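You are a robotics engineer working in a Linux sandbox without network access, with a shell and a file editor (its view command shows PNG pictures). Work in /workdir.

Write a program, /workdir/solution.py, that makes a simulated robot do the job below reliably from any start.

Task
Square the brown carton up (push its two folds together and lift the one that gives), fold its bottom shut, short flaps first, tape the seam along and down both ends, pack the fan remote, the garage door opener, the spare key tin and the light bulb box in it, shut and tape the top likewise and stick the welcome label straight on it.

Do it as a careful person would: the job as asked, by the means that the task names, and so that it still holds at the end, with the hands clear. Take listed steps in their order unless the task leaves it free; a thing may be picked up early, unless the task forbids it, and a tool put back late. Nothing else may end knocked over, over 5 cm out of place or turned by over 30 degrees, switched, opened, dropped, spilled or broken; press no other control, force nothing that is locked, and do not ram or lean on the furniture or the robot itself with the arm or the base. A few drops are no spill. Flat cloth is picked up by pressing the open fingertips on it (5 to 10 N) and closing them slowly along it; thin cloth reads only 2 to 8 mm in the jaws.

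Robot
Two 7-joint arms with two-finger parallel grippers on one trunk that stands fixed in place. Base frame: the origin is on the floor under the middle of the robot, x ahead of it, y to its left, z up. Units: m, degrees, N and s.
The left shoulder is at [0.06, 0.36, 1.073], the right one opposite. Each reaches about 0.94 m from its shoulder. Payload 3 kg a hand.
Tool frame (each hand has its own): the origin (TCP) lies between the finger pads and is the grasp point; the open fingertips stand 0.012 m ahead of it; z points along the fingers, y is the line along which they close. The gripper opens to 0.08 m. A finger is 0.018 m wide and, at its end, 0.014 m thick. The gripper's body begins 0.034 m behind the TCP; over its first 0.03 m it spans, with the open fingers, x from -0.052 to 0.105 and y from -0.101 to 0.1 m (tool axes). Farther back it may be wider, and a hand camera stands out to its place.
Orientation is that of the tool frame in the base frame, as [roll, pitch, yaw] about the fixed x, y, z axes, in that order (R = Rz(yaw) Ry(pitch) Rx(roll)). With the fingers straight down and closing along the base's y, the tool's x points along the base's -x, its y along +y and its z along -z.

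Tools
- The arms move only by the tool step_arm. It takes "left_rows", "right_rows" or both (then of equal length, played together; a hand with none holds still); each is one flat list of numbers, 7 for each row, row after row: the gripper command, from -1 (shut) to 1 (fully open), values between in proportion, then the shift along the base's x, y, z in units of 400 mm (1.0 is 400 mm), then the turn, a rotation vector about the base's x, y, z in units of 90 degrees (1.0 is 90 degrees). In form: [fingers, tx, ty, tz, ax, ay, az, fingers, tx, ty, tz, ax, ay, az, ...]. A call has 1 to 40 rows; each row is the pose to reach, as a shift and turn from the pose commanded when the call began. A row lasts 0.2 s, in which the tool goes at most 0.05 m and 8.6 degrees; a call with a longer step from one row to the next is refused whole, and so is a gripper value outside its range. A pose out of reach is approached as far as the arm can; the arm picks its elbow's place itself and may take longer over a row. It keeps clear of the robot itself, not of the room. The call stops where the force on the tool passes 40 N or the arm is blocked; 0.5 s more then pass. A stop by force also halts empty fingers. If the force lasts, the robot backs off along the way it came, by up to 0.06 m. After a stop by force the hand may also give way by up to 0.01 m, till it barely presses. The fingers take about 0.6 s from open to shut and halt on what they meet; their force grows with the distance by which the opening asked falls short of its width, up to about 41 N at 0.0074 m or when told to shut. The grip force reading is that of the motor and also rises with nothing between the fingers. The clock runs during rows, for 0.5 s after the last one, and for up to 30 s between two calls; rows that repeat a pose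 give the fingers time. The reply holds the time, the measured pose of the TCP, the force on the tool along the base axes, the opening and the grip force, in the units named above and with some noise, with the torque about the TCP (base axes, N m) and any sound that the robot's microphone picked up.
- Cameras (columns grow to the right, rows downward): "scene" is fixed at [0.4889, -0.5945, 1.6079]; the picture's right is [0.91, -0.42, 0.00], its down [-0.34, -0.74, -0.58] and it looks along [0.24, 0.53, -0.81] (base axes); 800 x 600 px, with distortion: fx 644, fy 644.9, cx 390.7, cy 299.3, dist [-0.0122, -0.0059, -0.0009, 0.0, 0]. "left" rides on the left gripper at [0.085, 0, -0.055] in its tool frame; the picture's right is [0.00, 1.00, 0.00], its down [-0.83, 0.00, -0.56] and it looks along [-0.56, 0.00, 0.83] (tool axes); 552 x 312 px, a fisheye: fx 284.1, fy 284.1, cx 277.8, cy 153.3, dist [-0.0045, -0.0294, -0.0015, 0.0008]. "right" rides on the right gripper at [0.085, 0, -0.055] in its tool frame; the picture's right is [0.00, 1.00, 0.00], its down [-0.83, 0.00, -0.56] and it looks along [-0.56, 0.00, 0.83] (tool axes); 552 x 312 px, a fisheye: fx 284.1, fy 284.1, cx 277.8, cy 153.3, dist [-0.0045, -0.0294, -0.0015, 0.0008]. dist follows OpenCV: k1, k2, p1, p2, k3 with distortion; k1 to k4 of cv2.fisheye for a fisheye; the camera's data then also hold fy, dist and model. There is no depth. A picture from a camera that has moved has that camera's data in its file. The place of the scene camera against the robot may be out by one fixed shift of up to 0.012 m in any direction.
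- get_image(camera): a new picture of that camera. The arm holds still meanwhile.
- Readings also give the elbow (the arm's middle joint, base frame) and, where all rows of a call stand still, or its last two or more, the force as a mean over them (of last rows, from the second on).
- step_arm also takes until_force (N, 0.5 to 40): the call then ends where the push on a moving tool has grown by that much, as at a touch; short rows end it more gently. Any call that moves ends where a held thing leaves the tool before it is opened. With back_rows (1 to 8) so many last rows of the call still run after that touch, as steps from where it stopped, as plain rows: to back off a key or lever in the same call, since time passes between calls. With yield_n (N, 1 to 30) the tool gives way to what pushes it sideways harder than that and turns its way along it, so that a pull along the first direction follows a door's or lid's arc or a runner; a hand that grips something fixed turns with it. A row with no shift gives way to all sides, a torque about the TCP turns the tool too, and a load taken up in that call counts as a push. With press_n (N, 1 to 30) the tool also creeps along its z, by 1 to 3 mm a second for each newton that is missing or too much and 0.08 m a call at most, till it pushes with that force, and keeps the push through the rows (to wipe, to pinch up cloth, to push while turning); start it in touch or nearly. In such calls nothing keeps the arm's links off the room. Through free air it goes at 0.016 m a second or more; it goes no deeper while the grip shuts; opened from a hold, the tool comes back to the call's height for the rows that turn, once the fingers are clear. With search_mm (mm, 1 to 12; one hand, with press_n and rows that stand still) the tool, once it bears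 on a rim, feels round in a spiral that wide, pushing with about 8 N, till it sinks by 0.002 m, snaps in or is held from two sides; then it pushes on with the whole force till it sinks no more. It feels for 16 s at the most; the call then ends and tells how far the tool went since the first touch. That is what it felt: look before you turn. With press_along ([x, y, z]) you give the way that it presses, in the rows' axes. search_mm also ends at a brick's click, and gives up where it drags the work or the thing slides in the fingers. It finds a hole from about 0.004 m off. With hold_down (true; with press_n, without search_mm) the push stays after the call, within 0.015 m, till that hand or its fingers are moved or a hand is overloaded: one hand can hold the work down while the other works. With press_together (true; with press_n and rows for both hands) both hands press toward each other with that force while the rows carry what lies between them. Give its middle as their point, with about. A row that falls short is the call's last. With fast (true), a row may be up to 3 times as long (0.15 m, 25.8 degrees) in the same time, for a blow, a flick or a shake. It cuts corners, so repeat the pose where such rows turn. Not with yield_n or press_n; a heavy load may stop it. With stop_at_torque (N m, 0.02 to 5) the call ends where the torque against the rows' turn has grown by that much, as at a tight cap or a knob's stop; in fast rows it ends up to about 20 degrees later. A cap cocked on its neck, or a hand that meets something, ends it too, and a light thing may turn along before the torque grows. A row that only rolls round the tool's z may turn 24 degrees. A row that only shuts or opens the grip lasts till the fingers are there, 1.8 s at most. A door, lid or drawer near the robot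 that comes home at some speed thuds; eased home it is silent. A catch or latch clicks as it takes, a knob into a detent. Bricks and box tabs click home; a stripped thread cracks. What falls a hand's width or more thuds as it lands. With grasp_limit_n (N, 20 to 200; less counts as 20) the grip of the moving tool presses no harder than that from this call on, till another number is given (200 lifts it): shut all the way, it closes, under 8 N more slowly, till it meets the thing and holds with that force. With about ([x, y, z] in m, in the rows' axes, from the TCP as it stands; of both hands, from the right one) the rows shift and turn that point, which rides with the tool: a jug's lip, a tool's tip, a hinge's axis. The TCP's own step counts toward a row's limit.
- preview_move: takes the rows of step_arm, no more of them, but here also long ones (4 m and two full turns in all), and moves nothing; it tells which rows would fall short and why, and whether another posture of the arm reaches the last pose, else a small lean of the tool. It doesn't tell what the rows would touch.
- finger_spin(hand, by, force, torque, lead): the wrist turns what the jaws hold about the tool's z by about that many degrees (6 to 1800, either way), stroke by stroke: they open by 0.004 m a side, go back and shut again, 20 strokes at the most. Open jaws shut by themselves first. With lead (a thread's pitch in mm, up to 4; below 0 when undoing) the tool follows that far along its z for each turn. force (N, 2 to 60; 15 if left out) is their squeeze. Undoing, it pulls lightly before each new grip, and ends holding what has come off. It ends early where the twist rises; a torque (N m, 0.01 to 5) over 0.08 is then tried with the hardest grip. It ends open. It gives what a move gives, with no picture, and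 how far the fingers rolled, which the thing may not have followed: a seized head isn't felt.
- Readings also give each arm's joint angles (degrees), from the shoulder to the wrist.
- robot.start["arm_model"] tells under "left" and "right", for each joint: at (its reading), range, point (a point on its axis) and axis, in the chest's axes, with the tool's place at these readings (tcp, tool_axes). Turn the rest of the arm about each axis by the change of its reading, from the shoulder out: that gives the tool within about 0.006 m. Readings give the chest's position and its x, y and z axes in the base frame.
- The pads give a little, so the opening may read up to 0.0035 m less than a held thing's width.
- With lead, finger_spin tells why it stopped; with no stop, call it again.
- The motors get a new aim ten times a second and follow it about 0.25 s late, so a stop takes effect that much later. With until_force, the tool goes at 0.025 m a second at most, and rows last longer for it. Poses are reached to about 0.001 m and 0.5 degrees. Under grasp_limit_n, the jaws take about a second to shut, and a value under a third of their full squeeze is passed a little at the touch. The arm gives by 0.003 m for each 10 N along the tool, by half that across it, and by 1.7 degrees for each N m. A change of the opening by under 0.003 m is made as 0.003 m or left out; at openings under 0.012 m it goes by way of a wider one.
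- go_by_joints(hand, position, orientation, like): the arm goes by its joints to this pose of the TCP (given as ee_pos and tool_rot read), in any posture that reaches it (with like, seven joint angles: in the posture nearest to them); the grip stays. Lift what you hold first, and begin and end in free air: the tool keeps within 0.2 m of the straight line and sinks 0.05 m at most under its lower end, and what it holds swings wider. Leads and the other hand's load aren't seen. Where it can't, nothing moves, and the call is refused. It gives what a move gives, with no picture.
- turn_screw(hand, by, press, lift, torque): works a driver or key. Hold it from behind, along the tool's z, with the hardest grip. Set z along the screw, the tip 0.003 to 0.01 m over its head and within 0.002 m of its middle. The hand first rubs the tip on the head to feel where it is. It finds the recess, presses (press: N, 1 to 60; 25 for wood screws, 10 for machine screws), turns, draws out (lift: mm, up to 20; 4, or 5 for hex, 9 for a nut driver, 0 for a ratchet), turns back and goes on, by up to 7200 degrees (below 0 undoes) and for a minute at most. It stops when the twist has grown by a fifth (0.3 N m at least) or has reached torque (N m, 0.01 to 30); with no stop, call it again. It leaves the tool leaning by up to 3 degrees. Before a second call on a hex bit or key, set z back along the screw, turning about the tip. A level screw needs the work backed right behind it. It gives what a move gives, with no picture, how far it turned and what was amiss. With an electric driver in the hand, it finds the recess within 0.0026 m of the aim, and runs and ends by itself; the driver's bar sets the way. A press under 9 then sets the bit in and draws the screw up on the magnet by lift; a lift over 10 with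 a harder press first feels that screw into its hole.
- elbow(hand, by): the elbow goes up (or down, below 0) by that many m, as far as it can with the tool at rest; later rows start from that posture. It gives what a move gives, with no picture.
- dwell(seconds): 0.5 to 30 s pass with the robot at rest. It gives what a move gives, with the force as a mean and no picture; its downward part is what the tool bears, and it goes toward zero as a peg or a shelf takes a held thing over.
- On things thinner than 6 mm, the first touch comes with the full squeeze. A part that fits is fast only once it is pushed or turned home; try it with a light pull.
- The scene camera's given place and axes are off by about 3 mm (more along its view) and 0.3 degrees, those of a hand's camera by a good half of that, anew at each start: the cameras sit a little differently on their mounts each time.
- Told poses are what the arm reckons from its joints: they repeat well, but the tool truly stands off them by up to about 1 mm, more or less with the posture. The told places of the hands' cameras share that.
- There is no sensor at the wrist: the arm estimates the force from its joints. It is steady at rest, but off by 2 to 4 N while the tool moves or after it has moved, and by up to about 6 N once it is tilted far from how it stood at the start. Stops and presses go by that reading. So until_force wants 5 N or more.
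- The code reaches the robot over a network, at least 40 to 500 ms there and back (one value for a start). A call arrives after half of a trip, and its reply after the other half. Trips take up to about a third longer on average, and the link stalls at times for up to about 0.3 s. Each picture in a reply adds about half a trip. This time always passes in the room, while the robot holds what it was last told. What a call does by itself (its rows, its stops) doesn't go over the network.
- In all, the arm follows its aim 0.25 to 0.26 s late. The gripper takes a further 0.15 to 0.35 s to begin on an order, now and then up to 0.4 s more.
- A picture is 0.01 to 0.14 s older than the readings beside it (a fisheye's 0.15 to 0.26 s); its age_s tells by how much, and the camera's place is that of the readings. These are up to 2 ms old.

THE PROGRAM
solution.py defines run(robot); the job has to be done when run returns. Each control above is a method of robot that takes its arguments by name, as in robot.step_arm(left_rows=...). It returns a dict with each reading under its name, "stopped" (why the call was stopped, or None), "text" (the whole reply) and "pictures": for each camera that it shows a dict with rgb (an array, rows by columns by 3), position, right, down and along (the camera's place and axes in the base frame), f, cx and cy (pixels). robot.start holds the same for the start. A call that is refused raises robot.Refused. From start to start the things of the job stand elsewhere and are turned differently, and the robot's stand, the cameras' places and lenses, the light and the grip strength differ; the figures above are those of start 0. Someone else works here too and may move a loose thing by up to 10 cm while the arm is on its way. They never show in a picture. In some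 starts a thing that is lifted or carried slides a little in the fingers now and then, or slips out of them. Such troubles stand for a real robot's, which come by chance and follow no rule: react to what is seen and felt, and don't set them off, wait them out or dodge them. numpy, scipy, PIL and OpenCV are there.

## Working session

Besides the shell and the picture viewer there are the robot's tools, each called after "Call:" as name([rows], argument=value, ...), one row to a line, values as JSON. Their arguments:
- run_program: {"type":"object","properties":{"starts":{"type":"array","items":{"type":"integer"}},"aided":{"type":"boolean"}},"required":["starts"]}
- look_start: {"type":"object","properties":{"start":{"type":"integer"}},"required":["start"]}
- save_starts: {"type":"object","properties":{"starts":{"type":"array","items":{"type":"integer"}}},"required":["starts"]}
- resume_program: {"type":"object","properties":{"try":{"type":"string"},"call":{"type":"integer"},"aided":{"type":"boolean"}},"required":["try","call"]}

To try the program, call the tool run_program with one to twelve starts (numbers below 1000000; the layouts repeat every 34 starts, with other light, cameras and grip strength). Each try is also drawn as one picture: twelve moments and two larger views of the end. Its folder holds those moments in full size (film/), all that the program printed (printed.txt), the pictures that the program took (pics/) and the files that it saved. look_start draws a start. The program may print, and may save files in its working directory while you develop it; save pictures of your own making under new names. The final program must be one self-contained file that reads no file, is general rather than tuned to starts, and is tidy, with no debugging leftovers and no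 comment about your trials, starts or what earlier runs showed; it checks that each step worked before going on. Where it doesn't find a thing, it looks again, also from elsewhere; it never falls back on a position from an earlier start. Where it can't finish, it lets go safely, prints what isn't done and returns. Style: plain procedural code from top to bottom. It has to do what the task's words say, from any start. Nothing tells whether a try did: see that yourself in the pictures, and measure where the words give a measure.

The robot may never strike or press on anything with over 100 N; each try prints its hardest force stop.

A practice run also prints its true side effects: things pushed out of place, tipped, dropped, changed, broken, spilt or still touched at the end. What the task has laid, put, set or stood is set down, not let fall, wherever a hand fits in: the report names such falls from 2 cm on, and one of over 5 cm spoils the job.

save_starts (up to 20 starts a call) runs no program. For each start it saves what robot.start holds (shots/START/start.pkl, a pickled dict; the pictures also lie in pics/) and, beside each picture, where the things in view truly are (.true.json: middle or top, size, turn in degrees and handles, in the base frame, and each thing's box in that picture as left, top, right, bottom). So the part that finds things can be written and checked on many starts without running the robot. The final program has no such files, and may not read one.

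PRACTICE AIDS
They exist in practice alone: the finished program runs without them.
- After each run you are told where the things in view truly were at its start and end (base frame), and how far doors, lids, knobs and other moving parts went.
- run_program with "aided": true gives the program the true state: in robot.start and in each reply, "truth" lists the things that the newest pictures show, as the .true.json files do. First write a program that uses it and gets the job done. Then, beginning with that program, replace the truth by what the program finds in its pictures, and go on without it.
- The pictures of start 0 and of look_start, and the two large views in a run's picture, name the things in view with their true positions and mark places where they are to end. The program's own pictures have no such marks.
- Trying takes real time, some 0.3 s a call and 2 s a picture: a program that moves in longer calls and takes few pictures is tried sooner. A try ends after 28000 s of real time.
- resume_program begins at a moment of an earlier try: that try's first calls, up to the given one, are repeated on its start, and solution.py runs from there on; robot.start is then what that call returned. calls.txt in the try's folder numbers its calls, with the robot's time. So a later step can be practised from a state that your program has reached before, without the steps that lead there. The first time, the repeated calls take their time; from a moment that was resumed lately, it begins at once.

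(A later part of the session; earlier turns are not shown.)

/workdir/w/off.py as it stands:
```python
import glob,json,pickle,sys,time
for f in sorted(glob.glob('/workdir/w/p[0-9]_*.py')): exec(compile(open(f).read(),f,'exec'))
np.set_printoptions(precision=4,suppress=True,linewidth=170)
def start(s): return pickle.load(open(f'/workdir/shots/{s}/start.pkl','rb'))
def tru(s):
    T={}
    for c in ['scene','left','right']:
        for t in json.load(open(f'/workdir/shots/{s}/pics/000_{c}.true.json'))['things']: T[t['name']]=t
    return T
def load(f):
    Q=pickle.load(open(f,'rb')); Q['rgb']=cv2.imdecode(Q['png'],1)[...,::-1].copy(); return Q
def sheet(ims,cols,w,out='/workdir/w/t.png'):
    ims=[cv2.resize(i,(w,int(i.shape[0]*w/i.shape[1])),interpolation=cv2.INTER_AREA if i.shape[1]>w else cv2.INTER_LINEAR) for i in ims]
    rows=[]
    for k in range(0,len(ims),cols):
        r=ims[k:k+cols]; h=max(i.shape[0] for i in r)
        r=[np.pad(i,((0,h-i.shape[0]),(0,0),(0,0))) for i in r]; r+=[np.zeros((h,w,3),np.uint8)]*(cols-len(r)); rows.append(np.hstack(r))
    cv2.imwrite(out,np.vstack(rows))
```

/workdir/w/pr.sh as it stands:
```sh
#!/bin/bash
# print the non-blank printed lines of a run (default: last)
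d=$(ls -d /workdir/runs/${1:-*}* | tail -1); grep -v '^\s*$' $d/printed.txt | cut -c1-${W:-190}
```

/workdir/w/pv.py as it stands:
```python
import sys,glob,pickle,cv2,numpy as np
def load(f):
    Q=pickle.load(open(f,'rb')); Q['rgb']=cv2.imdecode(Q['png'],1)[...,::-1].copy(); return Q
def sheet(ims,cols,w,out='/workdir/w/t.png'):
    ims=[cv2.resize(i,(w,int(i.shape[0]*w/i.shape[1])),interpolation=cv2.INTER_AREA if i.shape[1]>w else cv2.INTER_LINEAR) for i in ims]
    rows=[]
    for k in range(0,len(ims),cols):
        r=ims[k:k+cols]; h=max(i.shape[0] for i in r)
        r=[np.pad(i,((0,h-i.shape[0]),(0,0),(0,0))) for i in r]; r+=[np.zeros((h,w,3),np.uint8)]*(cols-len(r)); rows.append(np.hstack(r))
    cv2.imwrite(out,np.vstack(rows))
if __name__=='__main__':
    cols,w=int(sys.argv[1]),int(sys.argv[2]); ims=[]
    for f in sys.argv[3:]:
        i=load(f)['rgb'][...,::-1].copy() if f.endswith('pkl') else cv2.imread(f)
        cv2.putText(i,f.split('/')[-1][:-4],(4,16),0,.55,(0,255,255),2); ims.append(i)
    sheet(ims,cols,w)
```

Call:
resume_program(try="063_start30", call=137, aided=true)

```text
start 30: the program ran to its end; ended at 311 s after 14 calls; force stops 0; side effects: none; picture: runs/072_start30/film.png
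truly, at the start (base frame, m): brown carton middle [0.557, -0.129, 0.742], turned -68.0 degrees; fan remote middle [0.654, 0.229, 0.75], turned 163.0 degrees; brown carton inside top [0.515, -0.145, 0.823], turned -68.0 degrees; garage door opener middle [0.499, 0.043, 0.75], turned -162.0 degrees; spare key tin middle [0.624, 0.118, 0.752], turned -24.0 degrees; light bulb box middle [0.539, 0.139, 0.759], turned -91.0 degrees; welcome label middle [0.781, 0.088, 0.815], turned -91.0 degrees; brown carton back wall middle [0.615, -0.277, 0.751], turned to 178.0 degrees (shut 90.0, open 0.0); brown carton back top flap middle [0.7, -0.244, 0.751], turned to 0.0 degrees (shut 90.0, open 0.0); brown carton back bottom flap middle [0.53, -0.311, 0.751], turned to 0.0 degrees (shut 90.0, open 0.0); red tape gun middle [0.636, -0.454, 0.769], turned 17.0 degrees; brown carton front top flap middle [0.642, -0.095, 0.742], turned to 0.0 degrees (shut 90.0, open 0.0); brown carton left wall middle [0.546, -0.101, 0.748], turned to 2.0 degrees (shut 90.0, open 0.0); brown carton front bottom flap middle [0.472, -0.162, 0.742], turned to 0.0 degrees (shut 90.0, open 0.0); brown carton left top flap middle [0.627, -0.069, 0.748], turned to 0.0 degrees (shut 90.0, open 0.0); brown carton left bottom flap middle [0.464, -0.133, 0.748], turned to 0.0 degrees (shut 90.0, open 0.0)
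truly, at the end (base frame, m): fan remote middle [0.654, 0.229, 0.75], turned 163.0 degrees; brown carton inside top [0.607, -0.231, 0.916], turned -1.0 degrees; garage door opener middle [0.499, 0.043, 0.75], turned -162.0 degrees; spare key tin middle [0.624, 0.118, 0.752], turned -24.0 degrees; light bulb box middle [0.539, 0.139, 0.759], turned -91.0 degrees; welcome label middle [0.781, 0.088, 0.815], turned -91.0 degrees; brown carton back bottom flap middle [0.607, -0.19, 0.922], turned to 90.5 degrees (shut 90.0, open 0.0); brown carton left bottom flap middle [0.535, -0.229, 0.916], turned to 92.9 degrees (shut 90.0, open 0.0); brown carton back wall middle [0.608, -0.15, 0.871], turned to 89.7 degrees (shut 90.0, open 0.0); red tape gun middle [0.659, -0.799, 0.769], turned 0.0 degrees; brown carton front bottom flap middle [0.606, -0.273, 0.922], turned to 90.4 degrees (shut 90.0, open 0.0); brown carton right bottom flap middle [0.678, -0.233, 0.916], turned to 92.4 degrees (shut 90.0, open 0.0); brown carton left wall middle [0.495, -0.229, 0.871], turned to 90.3 degrees (shut 90.0, open 0.0); brown carton right wall middle [0.718, -0.234, 0.871], turned to 90.3 degrees (shut 90.0, open 0.0); brown carton back top flap middle [0.608, -0.151, 0.78], turned to 1.5 degrees (shut 90.0, open 0.0); brown carton left top flap middle [0.495, -0.229, 0.784], turned to 0.0 degrees (shut 90.0, open 0.0)
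truly, parts that move: brown carton back wall turns from 90 (shut) to 0 (open) degrees: 178 at the start, 89.7 to 178 on the way, 89.7 at the end; brown carton back top flap turns from 90 (shut) to 0 (open) degrees: 0 at the start, 0 to 1.5 on the way, 1.5 at the end; brown carton back bottom flap turns from 90 (shut) to 0 (open) degrees: 0 at the start, 0 to 90.5 on the way, 90.5 at the end; brown carton front top flap turns from 90 (shut) to 0 (open) degrees: 0 at the start, 0 to 0 on the way, 0 at the end; brown carton left wall turns from 90 (shut) to 0 (open) degrees: 2 at the start, 2 to 90.3 on the way, 90.3 at the end; brown carton front bottom flap turns from 90 (shut) to 0 (open) degrees: 0 at the start, 0 to 90.4 on the way, 90.4 at the end; brown carton left top flap turns from 90 (shut) to 0 (open) degrees: 0 at the start, 0 to 0 on the way, 0 at the end; brown carton left bottom flap turns from 90 (shut) to 0 (open) degrees: 0 at the start, 0 to 92.9 on the way, 92.9 at the end
0 t307 |r [0.619, -0.816, 0.769] F[-0.8, -0.9, -3.6] w0.0219
[0.659, -0.799, 0.769] 0.0 0 
1 t309 |r [0.619, -0.816, 0.769] F[-1.2, 0.4, 0.6] w0.0598
[0.659, -0.799, 0.769] 0.0 0 
2 t310 |r [0.619, -0.817, 0.868] F[-0.1, 0.4, -0.9] w0.0598
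[0.659, -0.799, 0.769] 0.0 0
```

```bash
cd /workdir; W=400 w/pr.sh | sed 's/  */ /g'; cd $(ls -d runs/* | tail -1); python /workdir/w/pv.py 3 450 a0.png a1.png a2.png b0.png b1.png b2.png
```

```text
0 t307 |r [0.619, -0.816, 0.769] F[-0.8, -0.9, -3.6] w0.0219
[0.659, -0.799, 0.769] 0.0 0 
1 t309 |r [0.619, -0.816, 0.769] F[-1.2, 0.4, 0.6] w0.0598
[0.659, -0.799, 0.769] 0.0 0 
2 t310 |r [0.619, -0.817, 0.868] F[-0.1, 0.4, -0.9] w0.0598
[0.659, -0.799, 0.769] 0.0 0 
```

View /workdir/w/t.png

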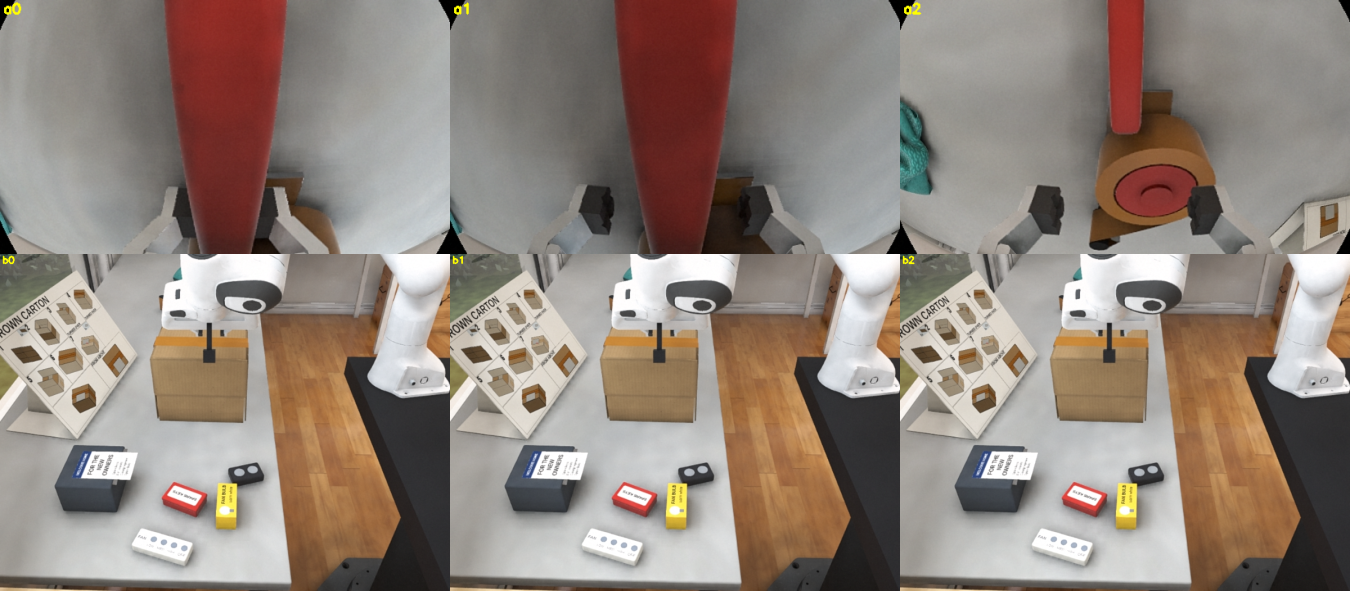

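```bash
cd /workdir/runs; ls 047_start3 | tr '\n' ' '; ls 063_start30/*.pkl | xargs -n1 basename | tr '\n' ' '; python ../w/pv.py 3 552 063_start4/v001* 063_start4/v002* 063_start24/v004* 063_start16/v001* 063_start16/v002* 063_start24/v005* 063_start30/v001* 063_start30/v002* 063_start30/v007*
```

```text
calls.txt film film.png pics printed.txt solution.py v001_survey_left.pkl v002_survey_right.pkl v003_survey_scene.pkl v004_gun_right.pkl v005_park_right.pkl v006_park_scene.pkl v007_flat_right.pkl v008_flat_right.pkl v009_tube_left.pkl v010_tube_right.pkl v011_open_left.pkl v012_open_right.pkl v013_open_scene.pkl v014_short_left.pkl v015_short_right.pkl v016_short_scene.pkl v017_short_left.pkl v018_short_right.pkl v019_short_scene.pkl v020_creased_left.pkl v021_creased_right.pkl v022_creased_scene.pkl v023_gun_right.pkl v024_held_right.pkl v025_taped_left.pkl v026_taped_right.pkl v027_taped_scene.pkl 
```

View /workdir/w/t.png

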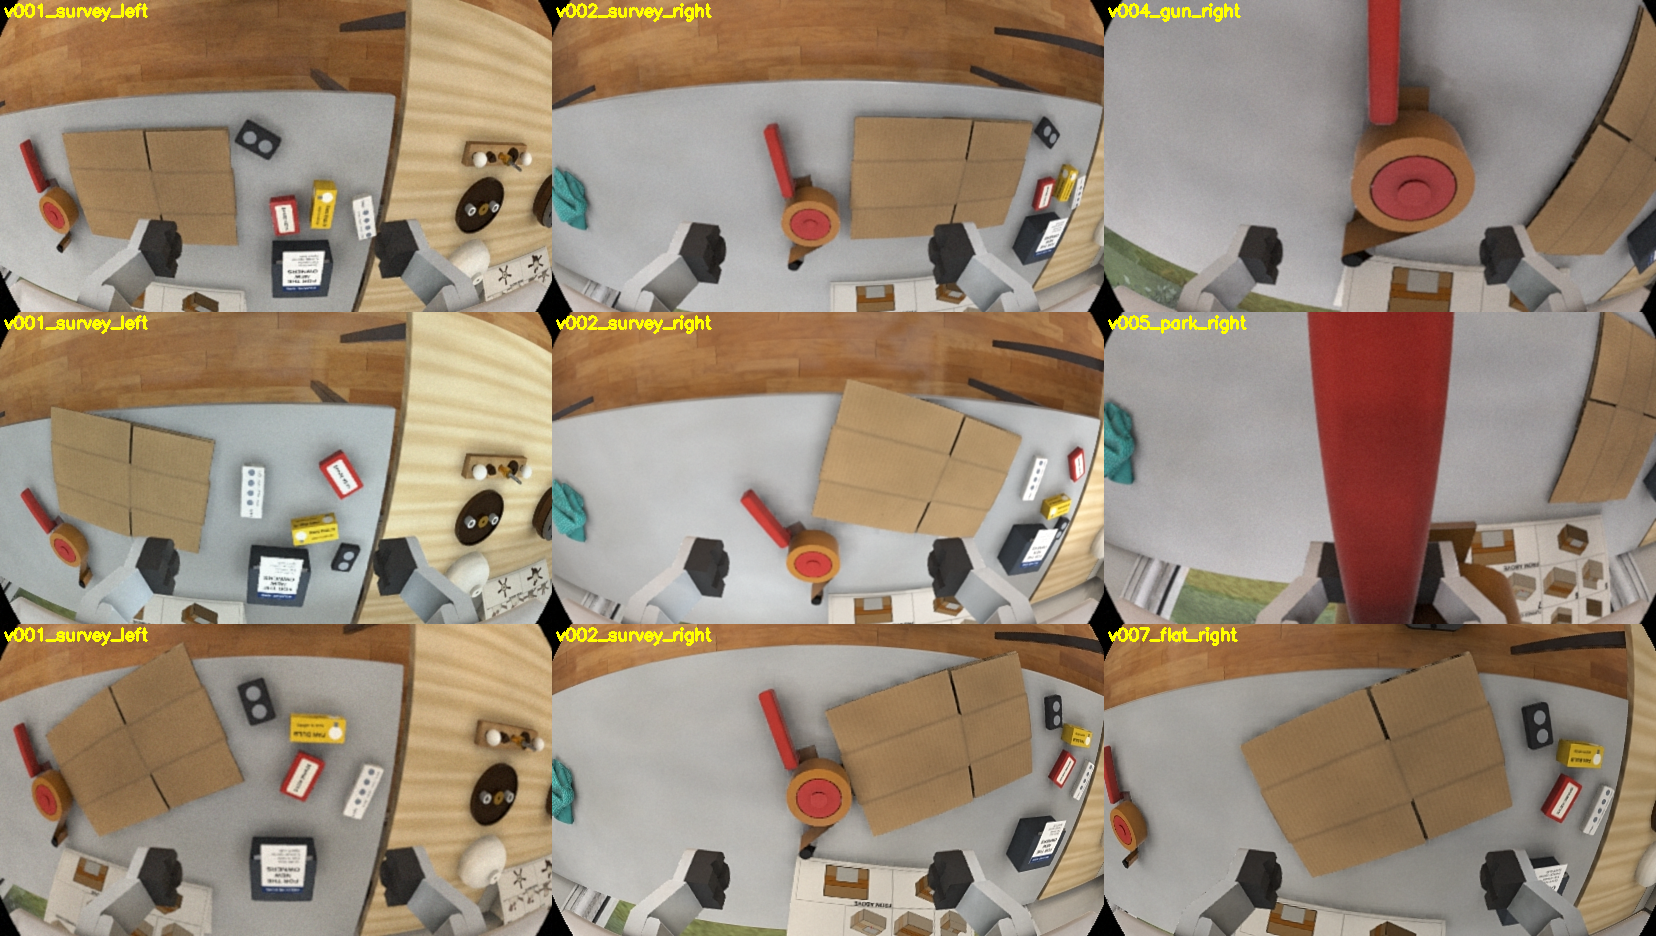

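```bash
cd /workdir/w; ls ../runs/047_start3/pics | head; cat > s1.py <<'E'
exec(open('/workdir/w/off.py').read())
def views():
    for d in sorted(glob.glob('/workdir/runs/047_*')):
        s=int(d.split('start')[1])
        for f in sorted(glob.glob(d+'/pics/*.json')):
            if 'scene' in f or '000_' in f: continue
            Q=json.load(open(f)); Q={k:(np.array(v) if isinstance(v,list) else v) for k,v in Q.items()}
            Q['rgb']=cv2.imread(f[:-5]+'.png')[...,::-1].copy(); Q['name']=f"{s}/{f.split('/')[-1][:-5]}"; yield s,Q
    for d in sorted(glob.glob('/workdir/runs/063_*')):
        s=int(d.split('start')[1])
        for f in sorted(glob.glob(d+'/v00[12]*')): Q=load(f); Q['name']=f"{s}/{f.split('/')[-1][:-4]}"; yield s,Q
if __name__=='__main__':
    V=list(views()); print(len(V),[q['name'] for s,q in V][:6],V[0][1].keys())
E
python s1.py
```

```text
000_left.json
000_left.png
000_right.json
000_right.png
000_scene.json
000_scene.png
004_left.json
004_left.png
005_right.json
005_right.png
83 ['1/004_left', '1/005_right', '1/010_right', '1/012_left', '1/015_left', '1/017_left'] dict_keys(['position', 'right', 'down', 'along', 'f', 'cx', 'cy', 'fy', 'dist', 'model', 'age_s', 'rgb', 'name'])
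```

```bash
cd /workdir; ls w; cat w/p1_base.py
```

```text
b.png
dev.py
dw.py
e1.py
e2.py
e3.py
e_flip.py
e_full.py
e_long.py
e_prep.py
e_short.py
e_short2.py
geo.py
k1.py
k2.py
k3.py
k4.py
kin.py
lib0.py
lib1.py
lib2.py
m0.png
m1.png
m2.png
mk.sh
mont.py
off.py
p1_base.py
p3_carton.py
p4_pack.py
p5_label.py
pr.sh
pv.py
s1.py
t.png
v.sh
"""Square, tape, pack, shut and label a carton with two arms."""
import itertools
import math
from types import SimpleNamespace

import cv2
import numpy as np
from scipy.optimize import least_squares
from scipy.spatial.transform import Rotation

# ---------------------------------------------------------------- geometry

X, Y, UP = np.eye(3)
HANDS = ("left", "right")
TABLE = 0.74
TIP = 0.012                     # fingertips ahead of the TCP

S = SimpleNamespace()           # the robot, its last reading and what is known of the scene


class Failed(Exception):
    """A step could not be done."""


def need(condition, trouble):
    if not condition:
        raise Failed(trouble)


def vec(*v):
    return np.array(v, float)


def unit(v):
    return np.asarray(v, float) / np.linalg.norm(v)


def sin(degrees):
    return np.sin(np.radians(degrees))


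def cos(degrees):
    return np.cos(np.radians(degrees))


def wrap(degrees, period=360):
    return (degrees + period / 2) % period - period / 2


def rot(axis, degrees):
    return Rotation.from_rotvec(unit(axis) * math.radians(degrees)).as_matrix()


def angle_between(R1, R2):
    return math.degrees(Rotation.from_matrix(R1 @ R2.T).magnitude())


def heading(yaw):
    return vec(cos(yaw), sin(yaw), 0)


def yaw_of(v):
    return math.degrees(math.atan2(v[1], v[0]))


def left_of(v):
    return np.cross(UP, v)


def at_height(p, z):
    return vec(p[0], p[1], z)


def frame(z, x):
    """Tool orientation with the fingers along z and the camera toward x."""
    z = unit(z)
    x = unit(x - z * (x @ z))
    return np.column_stack([x, np.cross(z, x), z])


def lean(toward, degrees):
    """Straight down, swung by so many degrees toward a level direction."""
    return -UP * cos(degrees) + toward * sin(degrees)


DOWN = frame(-UP, -X)


# ---------------------------------------------------------------- motion

def pose(hand):
    R = Rotation.from_euler("xyz", S.reading[hand + "_tool_rot"], degrees=True).as_matrix()
    return vec(*S.reading[hand + "_ee_pos"]), R


def force(hand):
    return vec(*S.reading[hand + "_force"])


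def width(hand):
    return S.reading[hand + "_grip_width"]


def note(reading):
    S.reading = reading
    S.heard += " ".join(line for line in reading["text"].splitlines() if line.startswith("heard"))


def rows_through(ways, step, turn):
    """Cut the hands' waypoints (place, orientation, opening; None keeps it) into rows played together."""
    rows = {hand: [] for hand in ways}
    last = {hand: (*S.aim[hand], S.opening[hand]) for hand in ways}
    for i in range(max(len(way) for way in ways.values())):
        legs, count = {}, 1
        for hand, way in ways.items():
            given = (*way[min(i, len(way) - 1)], None, None)
            p, R, opening = (old if new is None else new for old, new in zip(last[hand], given))
            shift, swing = p - last[hand][0], Rotation.from_matrix(R @ last[hand][1].T).as_rotvec()
            legs[hand] = shift, swing, opening
            count = max(count, np.linalg.norm(shift) / step, math.degrees(np.linalg.norm(swing)) / turn)
        count = math.ceil(count - 1e-6)
        for hand, (shift, swing, opening) in legs.items():
            p, R, _ = last[hand]
            rows[hand] += [(p + shift * k / count, Rotation.from_rotvec(swing * k / count).as_matrix() @ R, opening)
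                           for k in range(1, count + 1)]
            last[hand] = rows[hand][-1]
    return rows


def move(left=None, right=None, step=0.04, turn=8.0, hold=0, touch=(), may_stop=False, **options):
    """Take the hands through their waypoints. A stop or falling short fails, or with may_stop gives False.

    The hands named in touch end pressing on something, so their aim stays beyond where they stand.
    """
    ways = {hand: way for hand, way in zip(HANDS, (left, right)) if way}
    rows = {hand: r + r[-1:] * hold for hand, r in rows_through(ways, step, turn).items()}
    first, total = 0, len(next(iter(rows.values())))
    while first < total:
        end = min(total, first + 40)
        for hand in ways:
            end = next((k for k in range(first, end) if angle_between(rows[hand][k][1], S.aim[hand][1]) > 165), end)
        for hand in ways:
            p0, R0 = S.aim[hand]
            options[hand + "_rows"] = [
                float(v) for p, R, opening in rows[hand][first:end]
                for v in (min(1, opening / 0.04 - 1), *(p - p0) / 0.4,
                          *Rotation.from_matrix(R @ R0.T).as_rotvec() / (math.pi / 2))]
        note(S.robot.step_arm(**options))
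        arrived = not S.reading["stopped"]
        for hand in ways:
            p, R, S.opening[hand] = rows[hand][end - 1]
            here = pose(hand)
            if "press_n" in options:
                p = here[0]
            if np.linalg.norm(here[0] - p) > 0.025 or angle_between(here[1], R) > 7:
                arrived = False
            S.aim[hand] = (p, R) if arrived and hand in touch else here
        if not arrived:
            need(may_stop, f"a move of the {' and the '.join(ways)} hand ended early ({S.reading['stopped'] or 'out of reach'})")
            return False
        first = end
    return True


def go(hand, *waypoints, touch=False, **options):
    return move(**{hand: waypoints}, touch=(hand,) if touch else (), **options)


def shift(hand, by, **options):
    return go(hand, (S.aim[hand][0] + by,), **options)


def jaws(hand, opening, **options):
    return go(hand, (None, None, opening), **options)


def swing(hand, p, R, like):
    """Go by the joints into the posture nearest to like, or else straight."""
    yaw = yaw_of(R[:, 0])
    M = rot(UP, -yaw) @ R
    angles = [yaw_of((M[1, 1], -M[1, 2])), yaw_of((M[0, 0], -M[2, 0])), yaw]
    try:
        note(S.robot.go_by_joints(hand=hand, position=p.tolist(), orientation=angles, like=[float(q) for q in like]))
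        S.aim[hand] = pose(hand)
    except S.robot.Refused:
        go(hand, (p, R))


def wait(seconds):
    note(S.robot.dwell(seconds=seconds))


def begin(robot):
    S.robot, S.heard = robot, ""
    note(robot.start)
    S.aim = {hand: pose(hand) for hand in HANDS}
    S.opening = {hand: width(hand) for hand in HANDS}


# ---------------------------------------------------------------- cameras

CAMERA_PLACE = vec(0.085, 0, -0.055)
CAMERA_AXES = np.column_stack([Y, unit([-0.827, 0, -0.562]), unit([-0.562, 0, 0.827])])


def viewpoint(eye, target, up):
    """Tool pose that puts the hand's camera at eye, looking at target, the picture's top toward up."""
    along = unit(target - eye)
    down = unit(along * (up @ along) - up)
    R = np.column_stack([np.cross(down, along), down, along]) @ CAMERA_AXES.T
    return eye - R @ CAMERA_PLACE, R


def picture(camera):
    return S.robot.get_image(camera=camera)["pictures"][camera]


def project(view, points):
    """Pixels of points in the base frame; far outside the picture where the camera can't see them."""
    d = np.asarray(points, float) - view["position"]
    x, y, z = d @ view["right"], d @ view["down"], d @ view["along"]
    k = view["dist"]
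    if view["model"] == "fisheye":
        r = np.maximum(np.hypot(x, y), 1e-9)
        t = np.arctan2(r, z)
        scale = t * np.polyval([*k[::-1], 1], t * t) / r
        u, v, unseen = x * scale, y * scale, t > 1.15
    else:
        a, b = x / np.maximum(z, 1e-6), y / np.maximum(z, 1e-6)
        r2 = np.minimum(a * a + b * b, 1.2)
        scale = np.polyval([k[4], k[1], k[0], 1], r2)
        u = a * scale + 2 * k[2] * a * b + k[3] * (r2 + 2 * a * a)
        v = b * scale + 2 * k[3] * a * b + k[2] * (r2 + 2 * b * b)
        unseen = r2 >= 1.2
    pixels = np.stack([view["cx"] + view["f"] * u, view["cy"] + view["fy"] * v], -1)
    return np.where(np.asarray(unseen)[..., None], -1000.0, pixels)
```

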